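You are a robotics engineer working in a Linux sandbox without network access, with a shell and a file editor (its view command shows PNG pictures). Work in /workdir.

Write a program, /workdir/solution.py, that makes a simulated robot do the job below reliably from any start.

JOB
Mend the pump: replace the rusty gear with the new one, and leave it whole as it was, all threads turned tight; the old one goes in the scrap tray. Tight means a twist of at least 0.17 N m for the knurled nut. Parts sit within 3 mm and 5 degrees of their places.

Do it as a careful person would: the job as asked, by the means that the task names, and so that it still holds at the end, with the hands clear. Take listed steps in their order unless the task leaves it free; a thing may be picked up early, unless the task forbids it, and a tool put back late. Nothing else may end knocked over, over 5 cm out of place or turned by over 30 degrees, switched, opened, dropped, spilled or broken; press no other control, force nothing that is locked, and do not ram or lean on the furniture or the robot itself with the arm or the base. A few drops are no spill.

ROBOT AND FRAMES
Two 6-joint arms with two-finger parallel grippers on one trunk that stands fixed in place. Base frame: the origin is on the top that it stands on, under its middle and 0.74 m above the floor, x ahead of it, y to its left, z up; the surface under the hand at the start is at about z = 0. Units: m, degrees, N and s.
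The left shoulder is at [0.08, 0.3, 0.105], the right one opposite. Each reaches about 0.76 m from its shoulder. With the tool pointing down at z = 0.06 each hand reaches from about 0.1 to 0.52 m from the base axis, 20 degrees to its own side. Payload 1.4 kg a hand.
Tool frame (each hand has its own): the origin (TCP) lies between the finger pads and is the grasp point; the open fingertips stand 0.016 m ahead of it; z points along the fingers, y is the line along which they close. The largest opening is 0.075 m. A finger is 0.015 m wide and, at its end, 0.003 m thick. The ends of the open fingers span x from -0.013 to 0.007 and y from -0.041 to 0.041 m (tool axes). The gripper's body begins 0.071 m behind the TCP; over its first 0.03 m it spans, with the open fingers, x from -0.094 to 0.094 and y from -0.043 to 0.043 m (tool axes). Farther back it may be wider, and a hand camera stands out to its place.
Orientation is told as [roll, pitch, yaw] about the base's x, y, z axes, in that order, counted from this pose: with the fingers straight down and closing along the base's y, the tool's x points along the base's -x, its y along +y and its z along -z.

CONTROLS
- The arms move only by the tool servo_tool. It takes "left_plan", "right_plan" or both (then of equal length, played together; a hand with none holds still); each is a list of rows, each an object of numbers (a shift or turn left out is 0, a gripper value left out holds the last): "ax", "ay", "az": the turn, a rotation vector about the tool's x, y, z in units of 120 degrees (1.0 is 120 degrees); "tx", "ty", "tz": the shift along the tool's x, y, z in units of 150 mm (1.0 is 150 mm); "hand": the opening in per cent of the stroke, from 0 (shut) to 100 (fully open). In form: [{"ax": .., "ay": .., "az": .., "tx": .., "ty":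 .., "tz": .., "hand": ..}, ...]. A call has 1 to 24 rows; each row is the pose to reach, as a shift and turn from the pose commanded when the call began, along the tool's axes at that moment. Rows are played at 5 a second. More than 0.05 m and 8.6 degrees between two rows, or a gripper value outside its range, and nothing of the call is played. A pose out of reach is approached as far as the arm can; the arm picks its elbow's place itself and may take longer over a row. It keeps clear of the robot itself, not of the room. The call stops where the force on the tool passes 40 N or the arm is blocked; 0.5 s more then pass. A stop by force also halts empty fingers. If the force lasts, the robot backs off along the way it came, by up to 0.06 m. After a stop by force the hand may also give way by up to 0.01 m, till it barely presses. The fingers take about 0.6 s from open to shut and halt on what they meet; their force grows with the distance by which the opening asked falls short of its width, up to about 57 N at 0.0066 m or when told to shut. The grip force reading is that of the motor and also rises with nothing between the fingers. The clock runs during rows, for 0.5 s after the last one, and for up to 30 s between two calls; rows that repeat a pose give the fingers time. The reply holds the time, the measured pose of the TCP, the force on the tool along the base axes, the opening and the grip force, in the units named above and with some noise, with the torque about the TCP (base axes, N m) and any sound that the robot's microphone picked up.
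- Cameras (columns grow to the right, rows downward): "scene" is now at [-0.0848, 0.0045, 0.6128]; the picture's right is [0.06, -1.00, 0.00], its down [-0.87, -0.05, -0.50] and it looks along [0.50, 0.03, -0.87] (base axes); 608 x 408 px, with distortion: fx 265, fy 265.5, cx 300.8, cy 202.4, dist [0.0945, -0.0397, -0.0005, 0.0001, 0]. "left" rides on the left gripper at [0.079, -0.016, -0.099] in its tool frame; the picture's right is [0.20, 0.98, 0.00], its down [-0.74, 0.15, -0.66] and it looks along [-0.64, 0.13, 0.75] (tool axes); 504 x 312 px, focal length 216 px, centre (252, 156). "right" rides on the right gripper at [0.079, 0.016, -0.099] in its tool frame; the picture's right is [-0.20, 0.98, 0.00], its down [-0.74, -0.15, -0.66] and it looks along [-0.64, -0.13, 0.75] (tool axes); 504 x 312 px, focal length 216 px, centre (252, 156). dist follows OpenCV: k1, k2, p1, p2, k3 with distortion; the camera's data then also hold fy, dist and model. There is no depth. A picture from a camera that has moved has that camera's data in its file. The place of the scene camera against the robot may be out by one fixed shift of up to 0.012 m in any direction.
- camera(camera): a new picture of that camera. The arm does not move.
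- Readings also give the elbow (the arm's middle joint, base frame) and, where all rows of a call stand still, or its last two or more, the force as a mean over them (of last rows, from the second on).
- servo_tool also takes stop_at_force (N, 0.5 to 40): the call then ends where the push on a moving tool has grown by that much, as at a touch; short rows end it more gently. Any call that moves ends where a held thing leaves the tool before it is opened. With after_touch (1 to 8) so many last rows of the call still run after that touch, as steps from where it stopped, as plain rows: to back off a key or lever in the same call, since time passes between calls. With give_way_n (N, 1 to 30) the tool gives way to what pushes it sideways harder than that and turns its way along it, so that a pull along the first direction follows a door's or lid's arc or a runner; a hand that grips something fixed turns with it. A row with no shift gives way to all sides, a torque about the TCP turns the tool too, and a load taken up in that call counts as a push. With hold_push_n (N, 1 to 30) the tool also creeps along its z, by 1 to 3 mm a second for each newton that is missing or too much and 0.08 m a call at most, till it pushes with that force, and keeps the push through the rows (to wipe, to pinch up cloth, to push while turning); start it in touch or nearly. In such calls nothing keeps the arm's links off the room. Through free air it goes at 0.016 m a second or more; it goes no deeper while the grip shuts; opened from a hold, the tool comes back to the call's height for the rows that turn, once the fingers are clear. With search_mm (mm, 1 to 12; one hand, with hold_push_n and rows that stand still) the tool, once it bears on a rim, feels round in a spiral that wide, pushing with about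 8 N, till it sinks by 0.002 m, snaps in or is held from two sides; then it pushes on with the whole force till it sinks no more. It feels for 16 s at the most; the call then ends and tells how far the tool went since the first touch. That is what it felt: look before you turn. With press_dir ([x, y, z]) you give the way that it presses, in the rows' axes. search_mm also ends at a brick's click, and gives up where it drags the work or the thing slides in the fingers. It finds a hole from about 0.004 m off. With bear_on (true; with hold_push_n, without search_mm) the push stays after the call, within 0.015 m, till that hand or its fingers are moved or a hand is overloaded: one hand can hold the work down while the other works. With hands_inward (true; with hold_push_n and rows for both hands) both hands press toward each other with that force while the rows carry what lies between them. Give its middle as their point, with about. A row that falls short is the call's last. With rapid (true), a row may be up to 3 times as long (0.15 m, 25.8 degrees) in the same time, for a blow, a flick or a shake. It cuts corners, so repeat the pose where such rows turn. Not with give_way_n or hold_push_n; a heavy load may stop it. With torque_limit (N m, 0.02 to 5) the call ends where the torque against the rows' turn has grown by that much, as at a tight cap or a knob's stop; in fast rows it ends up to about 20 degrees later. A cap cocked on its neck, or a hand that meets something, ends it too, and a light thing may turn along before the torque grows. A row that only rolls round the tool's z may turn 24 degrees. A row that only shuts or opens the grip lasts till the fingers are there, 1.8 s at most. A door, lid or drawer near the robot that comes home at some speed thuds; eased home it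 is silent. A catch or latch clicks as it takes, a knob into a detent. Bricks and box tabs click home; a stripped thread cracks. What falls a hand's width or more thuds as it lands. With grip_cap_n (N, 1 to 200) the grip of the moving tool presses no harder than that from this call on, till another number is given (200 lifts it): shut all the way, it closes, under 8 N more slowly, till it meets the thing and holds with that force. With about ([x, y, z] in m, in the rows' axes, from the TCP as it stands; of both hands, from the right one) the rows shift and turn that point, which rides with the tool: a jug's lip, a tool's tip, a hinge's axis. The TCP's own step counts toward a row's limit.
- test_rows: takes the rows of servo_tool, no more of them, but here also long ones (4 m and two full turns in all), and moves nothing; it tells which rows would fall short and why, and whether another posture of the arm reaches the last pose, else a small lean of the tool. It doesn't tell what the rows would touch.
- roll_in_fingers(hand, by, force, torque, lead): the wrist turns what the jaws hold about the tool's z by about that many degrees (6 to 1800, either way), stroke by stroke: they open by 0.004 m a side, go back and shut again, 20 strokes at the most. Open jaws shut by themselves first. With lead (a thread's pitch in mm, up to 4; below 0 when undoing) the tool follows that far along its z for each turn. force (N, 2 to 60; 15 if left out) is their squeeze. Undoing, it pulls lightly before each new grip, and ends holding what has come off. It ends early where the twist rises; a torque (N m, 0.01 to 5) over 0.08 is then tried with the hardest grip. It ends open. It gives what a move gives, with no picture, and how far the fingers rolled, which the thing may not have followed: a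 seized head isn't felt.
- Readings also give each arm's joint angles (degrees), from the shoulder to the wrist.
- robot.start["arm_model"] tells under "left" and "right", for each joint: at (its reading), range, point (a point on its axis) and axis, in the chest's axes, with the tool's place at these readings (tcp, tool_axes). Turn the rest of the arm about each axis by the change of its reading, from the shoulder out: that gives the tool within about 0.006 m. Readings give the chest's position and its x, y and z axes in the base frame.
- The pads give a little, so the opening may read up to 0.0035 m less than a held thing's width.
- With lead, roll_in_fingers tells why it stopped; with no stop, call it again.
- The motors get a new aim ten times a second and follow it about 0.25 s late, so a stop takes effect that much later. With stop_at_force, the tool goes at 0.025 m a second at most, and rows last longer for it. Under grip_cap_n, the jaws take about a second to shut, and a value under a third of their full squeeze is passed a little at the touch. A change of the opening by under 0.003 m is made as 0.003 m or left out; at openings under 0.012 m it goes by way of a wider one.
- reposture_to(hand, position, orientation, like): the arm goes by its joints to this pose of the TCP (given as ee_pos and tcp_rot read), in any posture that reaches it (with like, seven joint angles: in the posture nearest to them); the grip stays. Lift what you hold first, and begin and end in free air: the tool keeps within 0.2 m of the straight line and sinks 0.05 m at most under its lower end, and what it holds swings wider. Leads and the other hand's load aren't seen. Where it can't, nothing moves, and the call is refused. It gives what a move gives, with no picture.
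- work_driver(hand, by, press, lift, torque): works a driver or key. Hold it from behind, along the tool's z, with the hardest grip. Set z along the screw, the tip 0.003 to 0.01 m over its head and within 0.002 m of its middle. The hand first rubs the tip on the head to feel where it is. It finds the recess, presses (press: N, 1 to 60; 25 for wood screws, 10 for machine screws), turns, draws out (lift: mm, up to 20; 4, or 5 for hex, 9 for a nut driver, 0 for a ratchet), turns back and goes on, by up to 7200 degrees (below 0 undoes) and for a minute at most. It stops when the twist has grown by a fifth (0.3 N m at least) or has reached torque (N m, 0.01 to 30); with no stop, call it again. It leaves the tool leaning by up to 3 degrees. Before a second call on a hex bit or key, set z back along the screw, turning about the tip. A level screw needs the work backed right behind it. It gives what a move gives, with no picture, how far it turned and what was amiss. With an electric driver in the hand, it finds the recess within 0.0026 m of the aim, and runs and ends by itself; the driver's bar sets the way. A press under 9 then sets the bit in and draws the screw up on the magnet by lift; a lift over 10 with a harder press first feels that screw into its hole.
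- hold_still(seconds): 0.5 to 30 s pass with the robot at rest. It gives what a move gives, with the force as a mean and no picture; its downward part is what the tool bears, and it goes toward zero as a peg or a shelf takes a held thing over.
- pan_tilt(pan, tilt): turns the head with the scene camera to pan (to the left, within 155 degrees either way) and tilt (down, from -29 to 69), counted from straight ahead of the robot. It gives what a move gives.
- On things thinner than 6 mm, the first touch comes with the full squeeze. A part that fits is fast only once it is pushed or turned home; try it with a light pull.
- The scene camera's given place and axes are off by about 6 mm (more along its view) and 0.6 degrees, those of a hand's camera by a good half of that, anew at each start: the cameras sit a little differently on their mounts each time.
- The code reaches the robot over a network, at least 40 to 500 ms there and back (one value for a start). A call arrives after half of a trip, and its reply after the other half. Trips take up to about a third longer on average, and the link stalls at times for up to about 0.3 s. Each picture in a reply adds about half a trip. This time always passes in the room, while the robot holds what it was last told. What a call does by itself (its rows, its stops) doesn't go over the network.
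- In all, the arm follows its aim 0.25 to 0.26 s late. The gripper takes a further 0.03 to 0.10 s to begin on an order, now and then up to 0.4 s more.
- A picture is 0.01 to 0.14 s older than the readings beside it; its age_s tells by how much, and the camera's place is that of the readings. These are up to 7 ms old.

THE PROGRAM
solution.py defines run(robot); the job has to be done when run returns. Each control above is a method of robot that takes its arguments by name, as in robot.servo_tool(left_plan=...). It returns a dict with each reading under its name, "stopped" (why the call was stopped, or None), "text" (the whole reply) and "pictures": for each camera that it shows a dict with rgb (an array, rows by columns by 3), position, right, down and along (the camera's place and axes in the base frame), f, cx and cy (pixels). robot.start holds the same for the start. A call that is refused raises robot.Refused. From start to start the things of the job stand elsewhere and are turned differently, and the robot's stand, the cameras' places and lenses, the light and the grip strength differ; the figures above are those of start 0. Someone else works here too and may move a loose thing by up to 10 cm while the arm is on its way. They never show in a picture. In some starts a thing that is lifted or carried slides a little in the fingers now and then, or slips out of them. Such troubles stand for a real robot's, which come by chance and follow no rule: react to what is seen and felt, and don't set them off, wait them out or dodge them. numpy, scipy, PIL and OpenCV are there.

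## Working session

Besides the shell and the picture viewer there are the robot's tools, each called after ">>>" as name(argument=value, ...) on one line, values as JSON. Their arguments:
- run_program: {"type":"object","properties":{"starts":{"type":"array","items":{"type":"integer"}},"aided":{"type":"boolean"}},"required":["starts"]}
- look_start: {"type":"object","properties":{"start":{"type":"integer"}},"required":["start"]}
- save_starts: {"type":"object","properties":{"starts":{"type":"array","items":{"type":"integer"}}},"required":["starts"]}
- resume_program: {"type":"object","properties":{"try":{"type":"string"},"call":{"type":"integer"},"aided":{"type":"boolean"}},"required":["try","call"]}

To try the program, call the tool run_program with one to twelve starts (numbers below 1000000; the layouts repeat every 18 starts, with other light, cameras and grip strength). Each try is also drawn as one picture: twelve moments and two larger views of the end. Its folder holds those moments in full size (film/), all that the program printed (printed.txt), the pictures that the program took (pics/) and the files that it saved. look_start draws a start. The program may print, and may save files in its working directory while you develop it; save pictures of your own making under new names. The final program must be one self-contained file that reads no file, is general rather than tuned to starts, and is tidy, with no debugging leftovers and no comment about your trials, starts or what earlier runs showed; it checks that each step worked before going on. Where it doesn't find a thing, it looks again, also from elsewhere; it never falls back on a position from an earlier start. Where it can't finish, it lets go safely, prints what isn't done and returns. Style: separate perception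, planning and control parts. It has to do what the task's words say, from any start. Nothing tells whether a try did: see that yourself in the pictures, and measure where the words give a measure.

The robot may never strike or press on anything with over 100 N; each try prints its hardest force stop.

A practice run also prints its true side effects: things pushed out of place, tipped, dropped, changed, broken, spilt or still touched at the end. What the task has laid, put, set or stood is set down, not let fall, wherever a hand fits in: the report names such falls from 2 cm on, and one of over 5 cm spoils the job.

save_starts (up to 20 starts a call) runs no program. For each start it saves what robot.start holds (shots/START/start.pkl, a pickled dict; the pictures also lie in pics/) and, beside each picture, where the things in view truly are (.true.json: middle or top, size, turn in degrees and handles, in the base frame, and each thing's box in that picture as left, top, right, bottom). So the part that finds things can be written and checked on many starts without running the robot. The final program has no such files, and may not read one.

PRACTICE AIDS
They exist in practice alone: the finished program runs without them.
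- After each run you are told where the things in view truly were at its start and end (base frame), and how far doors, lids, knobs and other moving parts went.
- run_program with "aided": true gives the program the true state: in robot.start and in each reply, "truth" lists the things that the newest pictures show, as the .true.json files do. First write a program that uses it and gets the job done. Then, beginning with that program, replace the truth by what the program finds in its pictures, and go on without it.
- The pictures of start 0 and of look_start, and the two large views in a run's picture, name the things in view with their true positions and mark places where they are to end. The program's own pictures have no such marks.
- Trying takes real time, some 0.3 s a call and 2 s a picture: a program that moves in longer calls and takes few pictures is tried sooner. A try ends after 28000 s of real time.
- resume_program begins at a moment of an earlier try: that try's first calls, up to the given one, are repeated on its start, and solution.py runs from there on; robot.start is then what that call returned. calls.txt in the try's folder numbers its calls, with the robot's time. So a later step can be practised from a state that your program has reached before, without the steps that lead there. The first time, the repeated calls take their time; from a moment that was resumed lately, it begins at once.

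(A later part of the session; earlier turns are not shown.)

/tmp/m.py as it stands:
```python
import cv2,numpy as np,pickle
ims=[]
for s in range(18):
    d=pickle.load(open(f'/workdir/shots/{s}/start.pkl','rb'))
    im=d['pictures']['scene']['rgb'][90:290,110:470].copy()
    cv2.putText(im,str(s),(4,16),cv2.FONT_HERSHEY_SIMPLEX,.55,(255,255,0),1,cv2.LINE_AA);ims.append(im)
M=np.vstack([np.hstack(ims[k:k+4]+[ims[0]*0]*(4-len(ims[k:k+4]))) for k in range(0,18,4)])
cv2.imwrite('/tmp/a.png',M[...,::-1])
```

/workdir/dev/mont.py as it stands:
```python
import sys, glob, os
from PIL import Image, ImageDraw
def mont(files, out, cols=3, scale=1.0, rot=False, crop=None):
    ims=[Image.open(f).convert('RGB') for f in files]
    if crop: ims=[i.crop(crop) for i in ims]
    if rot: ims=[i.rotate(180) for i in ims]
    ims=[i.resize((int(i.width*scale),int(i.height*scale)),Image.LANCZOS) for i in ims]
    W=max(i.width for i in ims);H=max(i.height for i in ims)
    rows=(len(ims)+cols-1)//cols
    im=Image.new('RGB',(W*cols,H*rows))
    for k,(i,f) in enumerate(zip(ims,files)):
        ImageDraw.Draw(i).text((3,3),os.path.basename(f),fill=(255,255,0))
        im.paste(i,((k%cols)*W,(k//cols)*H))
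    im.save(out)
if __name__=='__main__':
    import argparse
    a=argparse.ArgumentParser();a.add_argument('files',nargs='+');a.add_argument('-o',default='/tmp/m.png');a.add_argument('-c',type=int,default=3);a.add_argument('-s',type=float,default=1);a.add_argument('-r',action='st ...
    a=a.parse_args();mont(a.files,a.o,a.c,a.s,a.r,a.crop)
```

```bash
cd /workdir && cat src/h4_mechanic.py src/i_job.py; sed -n 150,330p src/c_models.py
```

```text
# ======================================================================================
# Control: the work at the pump. Each skill goes on from whatever state its part is in.
# ======================================================================================

PITCH = 1.25 * MM       # of the studs' thread
THREAD = 8 * MM         # a nut's way from its seat to the end of the thread
TIGHT = 0.45            # N m; the job asks for 0.17, and the reading is off by up to 0.1


class Mechanic(Handler):
    # Where to try in turn when a part does not go down: x and y in mm, and a turn in mm at its rim.
    ASIDES = np.array([(0, 0, 0)] * 3 + [(1, 0, 0.5), (-1, 0, -0.5), (0, 1, -1), (0, -1, 1), (0, 0, 0),
                                         (0, 2, 0), (0, -2, 0), (2, 0, 0), (-2, 0, 0)]) * MM

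    def __init__(self, robot):
        super().__init__(robot)
        self.trim = np.zeros(3)         # what the tool's aim at a stud needs so that it is true

    # ---- taking out

    def reach_into_pump(self, tool, opening):
        """Brings the open fingers to a pose that is given in the pump's frame."""
        pump = self.bench.pump
        self.travel(backed(pump.place @ tool, HOVER + 6 * MM), opening)
        self.sight_pump()
        self.move(backed(pump.place @ tool, HOVER - 4 * MM), ease=True)
        self.move(pump.place @ tool, 0.03)
        self.hand.settle(pump.place @ tool, 1.0 * MM, 2)

    def seize(self, part, pinch):
        """Takes hold of a mounted part; a little higher up if the fingertips meet something wider under it."""
        hand, grip = self.hand, self.planner.mounted_grip(part, pinch)
        self.reach_into_pump(grip.tool, grip.opening)
        hand.grip(0)
        if hand.opening > pinch.width + 2 * MM:
            log('too wide', hand.opening / MM)  #dev
            hand.grip(grip.opening)
            self.withdraw(2 * MM)
        self.close_on(part, self.bench.pump.place @ moved(part.seat, UP * part.rise), grip)

    def height_in_pump(self):
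        return (inv(self.bench.pump.place) @ self.hand.pose @ self.hold)[2, 3]

    def draw_out(self, part, pull=25 * MM):
        """Draws the held part straight up off its pins; the motors aim up to `pull` beyond where it sticks."""
        hand, up = self.hand, self.bench.pump.place[:3, 2]
        start, first = hand.pose, self.height_in_pump()
        part.mounted, lift = True, 0.0
        while self.height_in_pump() < part.mouth + 2 * MM:
            risen = self.height_in_pump() - first
            lift += 12 * MM if lift < 20 * MM or risen > lift - 6 * MM else 7 * MM
            if lift - risen > pull:
                raise Trouble(f'the {part.name} does not come out')
            self.move(moved(start, up * lift), 0.025, free=False, ease=True)
            log('drawn', lift / MM, (self.height_in_pump() - first) / MM, hand.force, brief(hand.reply))  #dev
        part.mounted = False

    def remove(self, part):
        """Ends with a mounted part off its pins, in the hand."""
        if part in self.bench.nuts:
            self.unscrew(part)
        else:
            self.seize(part, part.pinch)
        self.draw_out(part, 72 * MM if part is self.bench.sprocket else 25 * MM)

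    def take_off(self, part):
        if part.mounted:
            self.remove(part)
        self.put_aside(part)
        if part.mounted:
            raise Trouble(f'the {part.name} is still on the pump')

    def discard(self, part):
        if part.mounted:
            self.remove(part)
        self.scrap(part)

    # ---- putting in

    def choose_seat(self, part, approach):
        seat = self.planner.seating(part, self.pinch, self.hold, approach)
        if seat is None:
            raise Trouble(f'the {part.name} has slid in the fingers')
        return seat

    def put_in(self, part, approach, depth):
        """Fetches the part and threads it onto its pins, down to `depth` over its seat."""
        hand, pump = self.hand, self.bench.pump

        def tool(height, aside=(0, 0, 0)):
            place = moved(seat, (*aside[:2], height - seat[2, 3]), UP * aside[2] / part.radius * bool(part.period))
            return pump.place @ place @ inv(self.hold)

        self.fetch(part)
        seat = self.choose_seat(part, approach)
        height, bottom = part.mouth, seat[2, 3] + depth
        self.travel(tool(height + 16 * MM))
        self.sight_pump()
        seat = self.choose_seat(part, heading(seat @ inv(self.hold)))
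        for aside in self.ASIDES:
            self.move(tool(height + 5 * MM, aside), 0.03, ease=True)
            self.sight_pump()
            hand.settle(tool(height + 3 * MM, aside), point=self.hold[:3, 3])
            goal = height + 3 * MM
            while self.height_in_pump() < goal + 3 * MM and goal > bottom - 3 * MM:
                goal = max(goal - 9 * MM, bottom - 4 * MM)
                self.move(tool(goal, aside), 0.015, free=False)
                log('   down', goal / MM, mmdeg(gap(seat, inv(pump.place) @ hand.pose @ self.hold)), hand.force, brief(hand.reply))  #dev
            self.sight_pump()
            height = self.height_in_pump()
            if height < bottom + 2.2 * MM:
                part.seat = seat
                part.mount(height - seat[2, 3])
                return
            log('blocked', mmdeg(gap(seat, inv(pump.place) @ hand.pose @ self.hold)))  #dev
        self.draw_out(part)
        raise Trouble(f'the {part.name} does not go in')

    def leave_seated(self, part):
        """Lets go of a part in the pump, and looks whether it is on its seat."""
        self.release(self.hand.opening + 10 * MM)
        self.withdraw()
        if not self.is_on_pins(part) or part.rise:
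            raise Trouble(f'the {part.name} is not on its seat')

    def install(self, part):
        if part.mounted and part.rise:
            self.remove(part)
        if not part.mounted:
            self.put_in(part, part.approach, 0)
            self.leave_seated(part)

    def install_gear(self, gear):
        """The gear's seat is turned so that its teeth go between those of the drive gear."""
        bench = self.bench
        if not gear.mounted and self.visit(self.planner.viewpoint(apply(bench.pump.place @ gear.seat, gear.middle), -30, 0.07)):
            yaw, score = drive_gear_yaw(self.sight_pump(), bench)
            log('drive gear', yaw / DEG, score)  #dev
            if score > GOOD_FIT:
                gear.seat = pose(gear.seat[:3, 3]) @ spin(wrap(gear.period / 2 - yaw, gear.period))
        self.install(gear)

    # ---- the sprocket

    def press_home(self, part):
        """Presses the held part down until it snaps. False if the fingers slide down it instead."""
        hand, home = self.hand, self.bench.pump.place @ part.seat @ inv(self.hold)
        for push in np.arange(8, 65, 7) * MM:
            whole = self.move(moved(home, -UP * push), 0.02, free=False)
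            log('   push', push / MM, mmdeg(gap(home, hand.pose)), hand.force, brief(hand.reply))  #dev
            sunk = (home - hand.pose)[2, 3]
            if 'snap' in hand.reply['text'] or sunk > 5 * MM or not whole:
                break
        self.move(moved(home, -UP * sunk), free=False)
        return sunk < 5 * MM

    def is_fast(self):
        """Tries the held part with a light pull."""
        hand = self.hand
        hand.relax()
        start = hand.pose
        self.move(moved(start, UP * 5 * MM), 0.02, free=False)
        risen = (hand.pose - start)[2, 3]
        log('   pull', mmdeg(gap(start, hand.pose)), hand.force, brief(hand.reply))  #dev
        self.move(start, 0.02, free=False)
        return risen < 2.8 * MM

    def click_on(self, part):
        if part.mounted and part.rise > 4 * MM:
            self.remove(part)
        if part.mounted:
            self.seize(part, SPROCKET_HUB)
        else:
            self.put_in(part, part.approach, 3 * MM)
        for _ in range(3):
            firm = self.press_home(part)
            if self.is_fast():
                self.leave_seated(part)
                return
            if not firm:
                break
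        raise Trouble(f'the {part.name} does not click on')

    # ---- the nuts

    def stud(self, nut):
        """The pose of the TCP's place on a stud when its nut is down."""
        return self.bench.pump.place @ pose(apply(nut.seat, nut.pinch.tcp))

    def heading_at(self, nut, near):
        """The tool's heading on a stud, counted so that it is near the given one."""
        return near + wrap(heading(inv(self.stud(nut)) @ self.hand.pose) - near)

    def about_stud(self, nut, marks, openings=None, **options):
        """Leads the tool through one (heading, rise) on a stud after the other; `openings` go by the marks' numbers.
        False if it was stopped."""
        hand, centre = self.hand, self.stud(nut)
        points, rows = [marks[0]], [0]
        for before, mark in zip(marks, marks[1:]):
            points += list(np.linspace(before, mark, int(abs(mark[0] - before[0]) / (22.6 * DEG)) + 2)[1:])
            rows.append(len(points) - 1)
        path = [hand.motor_angles(centre @ pointing_down(UP * rise + self.trim, yaw)) for yaw, rise in points]
        if any(angles is None for angles in path):
            raise Trouble(f'the hand cannot turn at the {nut.name}')
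        openings = {rows[number]: opening for number, opening in (openings or {}).items()}
        whole = hand.follow(path, openings, free=False, rapid=True, **options)
        log('   stroke', marks[-1][0] / DEG, marks[-1][1] / MM, 'at', (inv(centre) @ hand.pose)[:3, 3] / MM, 'o', hand.opening / MM,  #dev
            'F', hand.force, 'M', hand.moment, 'lag', (hand.aim - hand.angles)[5] / DEG, hand.reply['clock'], brief(hand.reply))  #dev
        return whole

    def reach_nut(self, nut, rise):
        """Brings the open fingers round a mounted nut. Returns their heading."""
        first, last = self.planner.stroke(self.stud(nut), rise, rise + 6 * MM)
        self.reach_into_pump(pointing_down(apply(nut.seat, nut.pinch.tcp) + UP * rise, (first + last) / 2), nut.pinch.snug)
        return (first + last) / 2

    def regrip(self, nut, rise, now, first):
        """Opens the fingers at the heading `now` and shuts them on the nut again at the heading `first`."""
        whole = self.about_stud(nut, [(now, rise)] * 3 + [(first, rise)] * 5, {1: nut.pinch.snug, 5: 0})
        if not whole or not nut.pinch.fits(self.hand.opening):
            raise Trouble(f'the fingers lost the {nut.name}')
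        error = (inv(self.stud(nut)) @ self.hand.pose)[:3, 3] - UP * rise
        self.trim = np.clip(self.trim - 0.5 * error, -4 * MM, 4 * MM)

    def unscrew(self, nut):
        """Turns the nut until it follows a light pull, and keeps hold of it."""
        run, self.trim = min(nut.rise, THREAD), np.zeros(3)
        now = self.reach_nut(nut, run)
        if run > THREAD / 2:        # a thread that has only just caught lets go again after it has been turned in a little
            self.regrip(nut, run, now, now)
            self.about_stud(nut, [(now, run - 2 * MM), (now - 60 * DEG, run - 2 * MM)], torque_limit=TIGHT)
            now = self.heading_at(nut, now)
        while run < 2 * THREAD:
            rise = min(run, THREAD)
            first, last = self.planner.stroke(self.stud(nut), rise, rise + 2 * MM)
            self.regrip(nut, rise, now, first)
            now, run = last, run + PITCH * (last - first) / (360 * DEG)
            rise = min(run, THREAD)
            end = (last, rise + (14 * MM if rise > THREAD - 1 * MM else 0))
            if not self.about_stud(nut, [(first, rise), (max(first, last - 45 * DEG), rise), end, end]):
                raise Trouble(f'the hand was stopped at the {nut.name}')
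            if (inv(self.stud(nut)) @ self.hand.pose)[2, 3] > rise + 4.5 * MM:
                self.take(nut, nut.pinch, inv(pointing_down(nut.pinch.tcp, last)))
                return
        raise Trouble(f'the {nut.name} does not come off')

    def screw_on(self, nut):
        if nut.mounted and nut.rise > 3 * MM:
            self.remove(nut)
        if nut.mounted:
            now = self.reach_nut(nut, nut.rise)
            self.tighten(nut, now, THREAD, THREAD - nut.rise)
        else:
            _, now = self.planner.stroke(self.stud(nut), 5 * MM, 9 * MM)
            self.put_in(nut, now, THREAD + 0.5 * MM)
            self.tighten(nut, self.heading_at(nut, now), max(nut.rise, 5 * MM), 0)
        self.take(nut, nut.pinch, inv(self.hand.pose) @ self.bench.pump.place @ nut.seat)
        self.leave_seated(nut)

    def tighten(self, nut, now, top, run):
        """Runs the nut, which is `run` below the rise `top` at which its thread begins, down in swift strokes and then
        in short steps until the twist is high enough."""
        hand, self.held, self.trim = self.hand, None, np.zeros(3)
        is_gripped = hand.squeezes
        while run < 2 * THREAD:
            rise = top - min(run, THREAD)
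            first, last = self.planner.stroke(self.stud(nut), rise, rise + 1 * MM)
            if not is_gripped:
                self.regrip(nut, rise, now, last)
                now = last
            swift = run < THREAD - 2 * MM
            while now > first + 1 * DEG:
                step = min(now - first, (5 if hand.moment[2] > 0.6 * TIGHT else 180 if swift else 20) * DEG)
                guard = {'torque_limit': TIGHT} if step > 21 * DEG else {}
                if not self.about_stud(nut, [(now, rise - 2 * MM), (now - step, rise - 3 * MM)], **guard):
                    step, swift = max(now - self.heading_at(nut, now - step / 2), 5 * DEG), False
                if not nut.pinch.fits(hand.opening):
                    raise Trouble(f'the fingers lost the {nut.name}')
                if hand.moment[2] > TIGHT:
                    return
                now, run = now - step, run + PITCH * step / (360 * DEG)
            is_gripped = False
        raise Trouble(f'the {nut.name} does not get tight')


# ======================================================================================
# The job
# ======================================================================================

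Step = namedtuple('Step', 'name action part', defaults=[None])


class Job:
    SAME_TROUBLES, TROUBLES = 4, 12         # a step is given up after so many

    def __init__(self, robot):
        self.mechanic = Mechanic(robot)
        self.bench = self.mechanic.bench
        self.troubles = (Trouble, robot.Refused)

    def steps(self):
        mechanic, bench = self.mechanic, self.bench

        def each(verb, skill, *parts):
            return [Step(f'{verb} the {part.name}', partial(skill, part), part) for part in parts]

        return [Step('survey the bench', mechanic.survey),
                Step('find the pump with the hand', mechanic.calibrate),
                Step('find the new gear', partial(mechanic.seek, bench.new_gear)),
                *each('take off', mechanic.take_off, bench.sprocket, *bench.nuts, bench.cover, bench.plate),
                *each('scrap', mechanic.discard, bench.old_gear),
                *each('put in', mechanic.install_gear, bench.new_gear),
                *each('put on', mechanic.install, bench.plate, bench.cover),
                *each('screw on', mechanic.screw_on, *bench.nuts),
                *each('click on', mechanic.click_on, bench.sprocket),
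                Step('move clear', mechanic.move_clear)]

    def attempt(self, step):
        """Does a step; after a trouble, it takes stock and goes on from there. False if it has to be given up."""
        counts = Counter()
        while max(counts.values(), default=0) < self.SAME_TROUBLES and sum(counts.values()) < self.TROUBLES:
            try:
                if counts:
                    self.mechanic.recover(step.part)
                step.action()
                return True
            except self.troubles as trouble:
                print(f'Trying to {step.name}: {trouble}.')
                on_trouble(self, step, trouble)  #dev
                counts[str(trouble)] += 1
        return False

    def let_go_safely(self):
        for action in (self.mechanic.recover, self.mechanic.set_down_here, self.mechanic.move_clear):
            with suppress(*self.troubles):
                action()

    def carry_out(self):
        """Returns the names of the steps that are not done."""
        steps, undone, old_gear = self.steps(), [], self.bench.old_gear
        for number, step in enumerate(steps):
            if not self.attempt(step):
                self.let_go_safely()
                if step.part is not old_gear or old_gear.mounted:
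                    return undone + [later.name for later in steps[number:]]
                undone.append(step.name)
        return undone


def run(robot):
    undone = Job(robot).carry_out()
    print('Not done: ' + ', '.join(undone) + '.' if undone else 'The pump is mended.')
    return Shape(lofts, 20 * MM)


STEEL, RUST, BRASS, BLUE = (-0.17, -0.22), (0.2, 0), (0.04, 0.42), (-0.46, -0.5)
RED, TAN, WHITE = (0.72, -0.05), (0.02, 0.14), (-0.18, -0.25)


class Thing:
    """`tint` is its (red, yellow) against the bench's wood; it looks the same after a turn by `period` degrees; it
    counts as seen where a fit scores `good_fit`."""

    def __init__(self, name, lofts, tint, period=360, good_fit=0.33, spacing=1.5 * MM):
        self.name, self.lofts, self.period, self.good_fit = name, lofts, period * DEG, good_fit
        self.tint, self.is_steel = np.array(tint), tint == STEEL
        self.shape = Shape(lofts, spacing)
        corners = self.shape.corners
        self.half = np.abs(corners[:, :2]).max(0)
        self.radius, self.height = np.hypot(*corners[:, :2].T).max(), corners[:, 2].max()
        self.middle = np.array([0, 0, self.height / 2])
        self.place = None
        self.fallen = False         # whether it may lie otherwise than upright
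        self.leads = []             # points (x, y) where it may be, before it has been seen

    def put_at(self, place):
        self.place = place if self.fallen and tilt_of(place) > 3 * DEG else level(place)

    def turned_like(self, place, other):
        """Of the poses that look the same as `place`, the one nearest to `other`."""
        yaw = yaw_of(inv(place) @ other)
        return place @ spin(yaw - wrap(yaw, self.period) if self.period else yaw)


class Pinch:
    """A way to hold a part (mm): the fingers close along its x (a round part's: any radius) or its z on a point
    where it is `width` wide, and which then lies `depth` ahead of the TCP."""

    def __init__(self, point, axis, width, depth):
        self.point, self.axis, self.width, self.depth = np.array(point) * MM, axis, width * MM, depth * MM
        self.wide, self.snug = self.width + 15 * MM, self.width + 9 * MM       # openings with much and with little room
        self.tcp = self.point + UP * self.depth                                # for a tool that points straight down

    def fits(self, opening):
        """Whether shut fingers that stand so far apart can be holding it."""
        return max(0.4 * MM, self.width - 5.5 * MM) < opening < self.width + 2 * MM


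class Part(Thing):
    """A part of the pump (mm and degrees). `seat` is its place there, which fits it again after a turn by `key`; it
    enters with its underside at the height `mouth`, in the first of its pinches, the tool best at the heading
    `approach`. Turned over about the height `waist` it looks much the same, and quite the same if `two_faced`.
    Lying any way up, it counts as found where `evidence` of its outline and its `markings` fits the pictures."""

    def __init__(self, name, lofts, tint, period, good_fit, evidence, seat, key, mouth, approach, pinches, waist,
                 two_faced=False, markings=()):
        super().__init__(name, lofts, tint, period, good_fit)
        self.marked, self.evidence = Shape([*lofts, *markings]), evidence * MM
        self.seat, self.key, self.mouth, self.approach = pose(np.array(seat) * MM), key * DEG, mouth * MM, approach * DEG
        self.pinches = [Pinch(*values) for values in pinches]
        self.pinch = self.pinches[0]
        self.turned_over = pose(UP * 2 * waist * MM, np.diag([-1.0, 1.0, -1.0]))
        self.is_round, self.two_faced = period < 90, two_faced
        self.mounted, self.rise = True, 0.0     # whether it is on its pins, and how far above its seat if not on it
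        self.last_place = None                  # where it last was, while it has no place
        self.misses = []                        # where the fingers did not find it

    def lose(self, place):
        self.mounted, self.fallen, self.place, self.last_place = False, True, None, place
        if self.is_round and self.period:
            self.key = self.period

    @property
    def is_lost(self):
        return self.fallen and self.place is None

    def mount(self, rise, tilt=0.0):
        self.mounted, self.fallen, self.place = True, False, None
        self.rise = 0.0 if rise < 2 * MM and tilt < 3.5 * DEG else max(rise, 2 * MM)


def gear(name, tint):
    pinches = [((0, 0, 27), 'x', 12, 10.5), ((0, 0, 10), 'x', 35, 7), ((0, 0, 16.6), 'z', 33.2, 7)]
    return Part(name, gear_lofts(), tint, period=36, good_fit=0.34, evidence=85, seat=(0, -SHAFT_Y, 26), key=36,
                mouth=46, approach=-36, pinches=pinches, waist=10)


def wear_plate():
    pinches = [((0, y, 2.3), 'x', 56.5, 7.5) for y in (0, 14, -14)]
    pinches += [((x, y, 2.3), 'z', 4.6, 8) for x, y in ((20, 0), (-20, 0), (0, 35), (0, -35))]
    return Part('wear plate', plate_lofts(), BRASS, period=180, good_fit=0.5, evidence=165, seat=(0, 0, 46), key=360,
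                mouth=86, approach=-90, pinches=pinches, waist=2.3, two_faced=True)


def cover():
    pinches = [((0, y, 5), 'x', 50.5, 13.8) for y in (3, 14, -14)]
    pinches += [((x, y, 4.8), 'z', 9.6, 10) for x, y in ((19, 0), (-19, 0), (0, 42), (0, -42))]
    return Part('cover', cover_lofts(), BLUE, period=360, good_fit=0.45, evidence=165, seat=(0, 0, 51), key=360,
                mouth=86, approach=-90, pinches=pinches, waist=4.8)


def nut(name, y):
    pinches = [((0, 0, 18), 'x', 25.5, 10), ((0, 0, 6), 'x', 17.4, 10), ((0, 0, 12), 'z', 23.9, 7)]
    return Part(name, nut_lofts(), STEEL, period=0, good_fit=0.48, evidence=34, seat=(0, y, 61), key=15,
                mouth=73.5, approach=60, pinches=pinches, waist=18.15, markings=knurl_lofts())


def sprocket():
    pinches = [((0, 0, 5), 'x', 34.5, 11), ((0, 0, 5.1), 'z', 10.2, 7)]
    return Part('sprocket', sprocket_lofts(), STEEL, period=30, good_fit=0.35, evidence=46, seat=(0, SHAFT_Y, 74), key=360,
                mouth=86, approach=-90, pinches=pinches, waist=5.1, two_faced=True)


SPROCKET_HUB = Pinch((0, 0, 8.6), 'x', 21.3, 14.6)      # the fingertips stand on the teeth, so they cannot slide down


class Bench:
    """What is known to stand where. A part is mounted in the pump, or has a place, or is in the hand or lost."""

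    def __init__(self):
        self.old_gear, self.new_gear = gear('rusty gear', RUST), gear('new gear', STEEL)
        self.plate, self.cover, self.sprocket = wear_plate(), cover(), sprocket()
        self.nuts = [nut('first nut', STUD_Y), nut('second nut', -STUD_Y)]
        self.parts = [self.old_gear, self.new_gear, self.plate, self.cover, *self.nuts, self.sprocket]
        self.new_gear.mounted = False
        self.shapes = {}
        self.pump = Thing('pump', self.pump_shape().lofts, BLUE)
        self.pump_mean = None       # the pump's pose over all sightings; pump.place is that of the latest
        self.drive_gear = Thing('drive gear', teeth_lofts(), STEEL, 36)
        self.tray = Thing('scrap tray', tray_lofts(), RED, 180, 0.38, 3 * MM)
        self.rest = Thing('ribbed rest', rest_lofts(), TAN, 180, 0.35, 3 * MM)
        self.leaflet = Thing('leaflet', leaflet_lofts(), WHITE, spacing=20 * MM)
        self.robot = []
        self.shunned = []           # points (x, y) where a part could not be set down

    def pump_shape(self, without=None):
        """The housing with what is mounted on it."""
        parts = [part for part in self.parts[2:] if part.mounted and part is not without]
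        key = tuple(part.name for part in parts)
        if key not in self.shapes:
            self.shapes[key] = Shape(housing_lofts() + [loft for part in parts for loft in placed(part.lofts, part.seat)])
        return self.shapes[key]

    def loose_things(self, without=None):
        return [thing for thing in (self.tray, self.rest, *(part for part in self.parts if not part.mounted))
                if thing.place is not None and thing is not without]

    def loose_parts(self, without=None):
        return [thing for thing in self.loose_things(without) if thing in self.parts]

    def supports(self, without=None):
        """(shape, pose) of everything on which a part could lie."""
        pump = [] if self.pump.place is None or without is self.pump else [(self.pump_shape(without), self.pump.place)]
        return pump + [(thing.shape, thing.place) for thing in self.loose_things(without)]

    def walls(self):
        return self.robot + ([] if self.leaflet.place is None else [(self.leaflet.shape, self.leaflet.place)])

    def bodies(self, without=None):
        """(shape, pose) of everything that is in the way."""
        return self.supports(without) + self.walls()

    def adopt(self, part, place):
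        """Notes where a lost part has been found, which may be on its own pins."""
        seat = self.pump.place @ part.seat
        error = gap(seat, part.turned_like(place, seat))
        if (norm(error[:2]) < 3.5 * MM and -4 * MM < error[2] < part.mouth - part.seat[2, 3]
                and norm(error[3:5]) < 8 * DEG and (part.is_round or abs(error[5]) < 5 * DEG)):
            part.mount(error[2], norm(error[3:5]))
        else:
            part.put_at(part.turned_like(place, part.last_place))

    def lies_on_pump(self, part):
        if part.place is None:
            return False
        x, y, z = np.abs(apply(inv(self.pump.place) @ part.place, part.shape.skin)).T / MM
        return bool(((x < 50) & (y < 90) & (z > 35)).any())

    def in_tray(self, part):
        if part.place is None or self.tray.place is None:
            return False
        middle = apply(inv(self.tray.place) @ part.place, part.middle)
        return bool((np.abs(middle) < (*(self.tray.half - 10 * MM), self.tray.height)).all())
```

```bash
cd /workdir && ls runs | tail -8; OMP_NUM_THREADS=1 python3 dev/why.py 035_start62 t3 nut 2>&1 | tail -30; cat dev/hooks.py; cat dev/m.py
```

```text
031_start63
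031_start64
031_start65
032_start60
032_start62
033_start0
034_start62
035_start62
first nut [128.29650745 273.0692595    7.88256953] 0.0 76.03441057070526 leaflet [512.27021952 186.96908142]
   scrap tray [ 369. -168.    0.] 0
   ribbed rest [375. 382.   0.] 0
   new gear [283. 275.  -1.] 0
   sprocket [234. 151.   2.] 0
    (0, 'pump/robot') 50
    (0, 'reach') 30
    (0, 'too shallow') 88
    (1, 'pump/robot') 1
    (1, 'reach') 21
    (1, 'self') 49
    (1, 'too shallow') 97
    (2, 'pump/robot') 7
    (2, 'reach') 9
    (2, 'too shallow') 7
    (2, 'way in / body / ok') 1
def _last_truth(robot):
    for e in reversed(robot.log):
        if e[0] == 'camera': return e[2].get('truth') or []
    return []
_NAMES = {'rusty gear': 'rusty gear', 'new gear': 'new gear', 'wear plate': 'wear plate', 'cover': 'cover', 'first nut': 'nut', 'second nut': 'nut', 'sprocket': 'sprocket', 'scrap tray': 'scrap tray', 'ribbed rest': 'rest'}
def truth_of(M, thing):
    return 'T:' + ' '.join(f"({t['centre'][0]*1e3:.0f},{t['centre'][1]*1e3:.0f},{t['foot_top_z'][0]*1e3:.0f} y{t['yaw']:.0f} t{t['tilt']})" for t in _last_truth(M.robot) if _NAMES.get(thing.name, '?') in t['name'] and 'centre' in t)
def check_held(M, view):
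    T = inv(M.bench.pump.place) @ M.hand.pose @ M.hold
    log('   held at', T[:3, 3] / MM, tilt_of(T) / DEG, 'hold', M.hold[:3, 3] / MM, truth_of(M, M.held))
DROPS = {'chance': 0.0, 'left': 0, 'rng': None, 'only': None}
def inject(M, path):
    """Dev only: lets the load fall on the way, to practise the recovery."""
    D = DROPS
    if not M.held or D['left'] <= 0 or D['rng'].random() > D['chance'] or (D['only'] and M.held.name not in D['only']): return
    D['left'] -= 1; H = M.hand
    k = int(D['rng'].integers(0, len(path))); k = min(k, int(D['rng'].integers(0, len(path)))) if D['rng'].random() < 0.3 else k
    log('INJECT', M.held.name, k, len(path))
    rows = path[:k + 2]
    H.follow(rows + rows[-1:], {max(0, k - 1): H.opening + 12 * MM, len(rows): 0})
    M.check_hold()
    raise Trouble('injected, but caught again')
def on_trouble(job, step, trouble):
    import traceback
    job.n_troubles = getattr(job, 'n_troubles', 0) + 1
    log('TROUBLE', job.n_troubles, step.name, '|', trouble, '|', ' > '.join(f.name for f in traceback.extract_tb(trouble.__traceback__)[1:]))
    checkpoint(job.mechanic.robot, f't{job.n_troubles}', job)
    if job.n_troubles > 24: raise RuntimeError('too many troubles')
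def play(robot, job, first=0, last=99, recover=False):
    global _robot; _robot = robot
    import time, traceback
    for k, step in enumerate(job.steps()):
        if first <= k <= last:
            log('=====', k, step.name, 'clock', job.mechanic.hand.reply['clock'], 'cpu', round(time.process_time())); job.at = k
            try:
                if recover and k == first:
                    action = step.action
                    def once(state=[0]):
                        state[0] += 1
                        if state[0] == 1: raise Trouble('resumed')
                        action()
                    step = step._replace(action=once)
                ok = job.attempt(step)
            except Exception:
                log('CRASH', traceback.format_exc()); raise
            if not ok:
                log('GIVE UP', step.name); print('GIVE UP', step.name); job.let_go_safely(); return
            checkpoint(robot, str(k + 1), job)
    log('DONE', job.mechanic.hand.reply['clock']); print('DONE')
def resume(robot, run, cp, last=None):
    job = restore(robot, run, cp)
    for p in job.bench.parts:
        fresh = [q for q in Bench().parts if q.name == p.name][0]
        for k, v in vars(fresh).items():
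            if k in ('marked', 'evidence', 'pinches') and not job.mechanic.held is p or k not in vars(p): setattr(p, k, v)
        p.pinch = p.pinches[0] if job.mechanic.held is not p else p.pinch
        if getattr(p, 'last_at', None) is not None: p.last_place = pose(p.last_at)
    trouble = cp.startswith('t'); first = job.at if trouble else int(cp)
    play(robot, job, first, first if last is None else last, recover=trouble)
    return job
def main(robot):
    seed = int(abs(robot.start['left_force'][0] * 1e3 + robot.start['left_ee_pos'][2] * 1e6))
    DROPS.update(chance=0.2, left=3, rng=np.random.default_rng(seed))
    play(robot, Job(robot))
```

```bash
cd /workdir && sed -n 1,150p src/c_models.py; tail -30 runs/035_start62/log.txt
```

```text
# ======================================================================================
# Perception: the things of the job (mm). A part's frame is at the middle of its underside;
# the pump's frame is on the bench under its middle, y toward the drive shaft.
# ======================================================================================

def lozenge(half_width, shoulder, shoulder_radius, end, end_radius):
    x = half_width - shoulder_radius
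    return rounded([(x, -shoulder, shoulder_radius), (x, shoulder, shoulder_radius), (0, end, end_radius),
                    (-x, shoulder, shoulder_radius), (-x, -shoulder, shoulder_radius), (0, -end, end_radius)], 5)


QUADRANTS = ((1, -1), (1, 1), (-1, 1), (-1, -1))
FOOT_Y = {'left': 0.3, 'right': -0.3}
COLUMNS = np.array([(0, 0), (0.06, 0.3), (0.06, -0.3)])     # where the mast and the arms stand (m)
STUD_Y, SHAFT_Y = 50.0, 15.0
BODY_OUTLINE = lozenge(25.1, 22.6, 19, 50.4, 13)
GEAR_OUTLINE = toothed(10, [(11.3, 2.4), (15, 2.25), (17.8, 0.85)])


def cavity_outline(radius):
    angle = np.linspace(-1, 1, 25)[:-1] * (np.pi - np.arccos(SHAFT_Y / radius))
    half = np.c_[-radius * np.sin(angle), SHAFT_Y + radius * np.cos(angle)]
    return np.vstack([half, -half])


def housing_lofts():
    return [
        prism(rounded([(57 * a, 87.2 * b, 8) for a, b in QUADRANTS]), 0, 6.8),
        *[prism(circle(5.9, 6, (52.3 * a, 82.5 * b), np.pi / 2), 6.8, 10.5, show='t') for a, b in QUADRANTS],
        prism(box(39.9, 33.8), 6.8, 14),
        *[prism(circle(3.9, 6, (33.2 * a, 26.2 * b), np.pi / 2), 14, 16.8, show='t') for a, b in QUADRANTS],
        prism(BODY_OUTLINE, 6.8, 45.7, hides=False),
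        prism(BODY_OUTLINE, 6.8, 44, show=''),
        hole(cavity_outline(18.2), 45.7),
        *[prism(circle(3.5, 16, (0, y)), 45.7, 73.2) for y in (STUD_Y, -STUD_Y)],
        prism(circle(5.9, 20, (0, SHAFT_Y)), 45.7, 75.5),
        prism(circle(4.7, 20, (0, SHAFT_Y)), 75.5, 84.3, show='ts'),
        pipe(circle(9, 16, (0, 26.2)), -40.2, 38.2, show='s'),
        pipe(circle(9.05, 6, (0, 26.2)), -48, -40.2),
        pipe(circle(9.7, 6, (0, 26.2)), 38.2, 44.7),
        pipe(circle(5, 12, (0, 26.2)), 44.7, 59.7)]


def teeth_lofts():
    return [prism(GEAR_OUTLINE, 0, 19.9, show='t', hides=False),
            prism(GEAR_OUTLINE, 0, 19.9, show='bs', hides=False, weight=0.5),
            prism(circle(11.3, 10, phase=np.pi / 10), 0, 19.9, show=''),
            *[prism(GEAR_OUTLINE[6 * k:6 * k + 6], 0, 19.9, show='') for k in range(10)]]


def gear_lofts():
    return [*teeth_lofts(), prism(circle(5.9), 19.9, 33.2)]


def plate_lofts():
    return [prism(lozenge(28.2, 24.8, 7.7, 50.2, 13.3), 0, 4.6),
            *[hole(circle(radius, 20, (0, sign * y)), 4.6)
              for radius, y in ((4.5, STUD_Y), (6.2, SHAFT_Y)) for sign in (1, -1)]]


def cover_lofts():
    return [prism(BODY_OUTLINE, 0, 9.6),
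            prism(circle(11.9, 24, (0, SHAFT_Y)), 9.6, 21.5),
            prism(circle(9, 24, (0, -SHAFT_Y)), 9.6, 15.5),
            hole(circle(6, 20, (0, SHAFT_Y)), 21.5),
            *[hole(circle(4.3, 20, (0, y)), 9.6) for y in (STUD_Y, -STUD_Y)]]


def nut_lofts():
    return [prism(circle(8.7), 0, 12.4, show='bs'), prism(circle(12.95, 32), 12.4, 23.9), hole(circle(4.1, 16), 23.9)]


def knurl_lofts():
    """Lines along the nut's head. Its ribs are so fine that there is an edge under each, however the nut is turned."""
    return [prism(circle(12.95, 4, phase=phase * DEG), 12.4, 23.9, show='s', hides=False) for phase in (0, 30, 60)]


def sprocket_lofts():
    return [prism(circle(10.65), 0, 10.2),
            hole(circle(5, 20), 10.2),
            prism(toothed(12, [(13.9, 2.6), (17.75, 0.9)]), 3, 6.9, show='t', hides=False),
            prism(circle(14.5, 12), 3, 6.6, show='')]


def rest_lofts():
    return [prism(box(80.2, 55.2), 0, 6.7), *[prism(box(76, 3.8, (0, y)), 6.7, 17) for y in (32.3, -32.3)]]


def tray_lofts():
    walls = [box(75, 1.5, (0, 58.5 * sign)) for sign in (1, -1)] + [box(1.5, 60, (73.5 * sign, 0)) for sign in (1, -1)]
    return [prism(box(75, 60), 0, 30, hides=False), hole(box(72, 57), 30), *[prism(wall, 0, 30, show='') for wall in walls]]


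TRAY_FLOOR = Shape([prism(box(72, 57), 0, 4)], 20 * MM)


def leaflet_lofts():
    """The leaflet's stand; its frame is at the middle of its front foot, x toward its back."""
    return [Loft([np.c_[box(97, 211, (97, 0)), np.zeros(4)], np.c_[box(5, 211, (130, 0)), np.full(4, 265)]])]


def finger_lofts(sign):
    """A finger whose pad is at y = 0 of the tool frame; sections are (z, back x, front x, inner y, outer y)."""
    sections = [(16, -3.6, 6.3, 0.1, 2.8), (8.65, -10, 6.7, -0.1, 3.9), (-11.15, -27.4, 7.1, 0.7, 7.1),
                (-49.3, -59.6, 8.4, 2.6, 21.7), (-65, -55, 8, 4, 25)]
    rings = []
    for z, back, front, inner, outer in sections:
        low, high = sorted((sign * inner, sign * outer))
        rings.append([(front, low, z), (front, high, z), (back, high, z), (back, low, z)])
    return [Loft([rings[k + 1], rings[k]], show=show) for k, show in enumerate(('ts', 's', 's', ''))]


def placed(lofts, T):
    return [loft.at(T) for loft in lofts]


# The gripper's body, its slide, the camera, and the room that the wrist may take up.
PALM = [prism(box(52, 68, (-41, 0)), -110, -63, show=''),
        prism(box(96, 44), -135, -100, show='', hides=False),
        prism(box(17, 35, (79, 0)), -116, -82, show='', hides=False),
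        prism(circle(66, 8, (-44, 0)), -250, -140, show='', hides=False)]


@lru_cache(maxsize=64)
def gripper_shape(opening):
    return Shape([*placed(finger_lofts(-1), pose([0, -opening / 2, 0])),
                  *placed(finger_lofts(1), pose([0, opening / 2, 0])), *PALM])


def limb(first, last, radius):
    """A rough round bar between two points (all in m)."""
    run = np.asarray(last) - first
    axis = np.cross(UP, unit(run))
    T = pose(first, turn(unit(axis) * np.arctan2(norm(axis), unit(run)[2])))
    return prism(circle(radius / MM, 8), -0.6 * radius / MM, (norm(run) + 0.6 * radius) / MM).at(T)


def robot_shape(reply, sides):
    """The robot's mast, its arms' feet, and these arms as far as their grippers, in the base frame."""
    lofts = [prism(circle(55, 8), 0, 60), limb([0, 0, 0.06], [-0.1, 0, 0.4], 0.035)]
    for y in FOOT_Y.values():
        lofts += [prism(box(45, 105, (60, y / MM)), 0, 10), limb([0.06, y, 0], [0.06, y, 0.1], 0.06)]
    for side in sides:
        tool, elbow = read_pose(reply, side), reply[side + '_elbow']
        wrist = apply(tool, [-0.044, 0, -0.2])
        lofts += [limb([0.08, FOOT_Y[side], 0.105], elbow, 0.045), limb(elbow, wrist, 0.055),
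                  limb(wrist, apply(tool, [-0.044, 0, -0.1]), 0.06), prism(box(45, 50, (-25, 0)), -70, 20).at(tool)]
    return Shape(lofts, 20 * MM)
69    hunt view 0.64 T:(119,265,-8 y-48 t73) (340,100,61 y-90 t0)
70 travelled 9 rows [ 0.53  1.38  0.57  0.1  -0.43 -0.29]
71    hunt view 0.66 T:(119,265,-8 y-48 t73) (340,100,61 y-90 t0)
71    lead 0 0.36 [304.92 152.49  61.07] 100.07
71    lead 0 0.21 [310.7  125.05   6.51] 60.51
71    lead 0 0.2 [418.96 -97.6   23.37] 88.27
71    lead 0 0.19 [313.9  172.04  38.13] 103.04
72 travelled 11 rows [-1.29 -0.59  0.34 -0.13  0.15 -0.2 ]
73    hunt view 0.64 T:(119,265,-8 y-48 t73) (340,100,61 y-90 t0)
74 travelled 9 rows [ 2.65  1.25  0.47 -0.05 -0.48  0.11]
75    hunt view 0.68 T:(119,265,-8 y-48 t73) (340,100,61 y-90 t0)
76 travelled 8 rows [-0.38  1.42 -0.57  0.14  0.27  0.04]
77    hunt view 0.61 T:(119,265,-8 y-48 t73) (340,100,61 y-90 t0)
77    lead 1 3.93 [126.86 258.82  13.88] 74.88
80 travelled 16 rows [ 1.78 -1.18  0.08 -0.04 -0.17  0.02]
81    hunt view 0.0 T:(119,265,-8 y-48 t73) (340,100,61 y-90 t0)
82 travelled 16 rows [ 0.12  0.62 -1.1   0.27 -0.07 -0.02]
83    hunt view 0.0 T:(119,265,-8 y-48 t73) (340,100,61 y-90 t0)
83    CLOSE first nut 2.53 [122.1  263.26  10.77] 76.03 -34.58
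83 CHECKPOINT 5 call 83
83 DONE 189.0
84 TROUBLE 3 fetch | the hand cannot get at the first nut | go > fetch > pick_up > best_grip
84 CHECKPOINT t3 call 84
87 TROUBLE 4 fetch | the hand cannot get at the first nut | go > fetch > pick_up > best_grip
87 CHECKPOINT t4 call 87
90 TROUBLE 5 fetch | the hand cannot get at the first nut | go > fetch > pick_up > best_grip
90 CHECKPOINT t5 call 90
93 TROUBLE 6 fetch | the hand cannot get at the first nut | go > fetch > pick_up > best_grip
93 CHECKPOINT t6 call 93
93 False
```

```bash
cd /workdir && ls runs/035_start62 runs/035_start62/pics | head -60; cat dev/s.py
```

```text
runs/035_start62:
calls.txt
cp_5.pkl
cp_t2.pkl
cp_t3.pkl
cp_t4.pkl
cp_t5.pkl
cp_t6.pkl
film
film.png
log.pkl
log.txt
pics
printed.txt
solution.py

runs/035_start62/pics:
093_left.json
093_left.png
095_left.json
095_left.png
098_left.json
098_left.png
100_left.json
100_left.png
102_left.json
102_left.png
107_left.json
107_left.png
109_left.json
109_left.png
import sys,glob,cv2,numpy as np,pickle
items=[a.split(':') for a in sys.argv[2:]]; cols=int(sys.argv[1])
ims=[]
for run,n in items:
    log=[e for e in pickle.load(open(glob.glob(f'/workdir/runs/{run}/log.pkl')[0],'rb')) if e[0]!='note']
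    n=int(n); cam=log[n][1].get('camera','scene'); im=log[n][2]['pictures'][cam]['rgb']
    if isinstance(im,bytes): im=cv2.imdecode(np.frombuffer(im,'u1'),-1)
    if cam!='scene': im=im[::-1,::-1]
    im=np.ascontiguousarray(((im/255.)**.7*255).astype('u1'))
    cv2.putText(im,f'{run}:{n}',(4,16),cv2.FONT_HERSHEY_SIMPLEX,.5,(255,255,0),1,cv2.LINE_AA);ims.append(im)
H=max(i.shape[0] for i in ims);W=max(i.shape[1] for i in ims);rows=-(-len(ims)//cols)
M=np.zeros((rows*H,cols*W,3),'u1')
for k,i in enumerate(ims): M[k//cols*H:k//cols*H+i.shape[0],k%cols*W:k%cols*W+i.shape[1]]=i
cv2.imwrite('/tmp/a.png',M[...,::-1])
```

```bash
cd /workdir && python3 dev/mont.py -r -s 2 -c 1 runs/035_start62/pics/107_left.png runs/035_start62/pics/109_left.png
```

```text
(no output)
```

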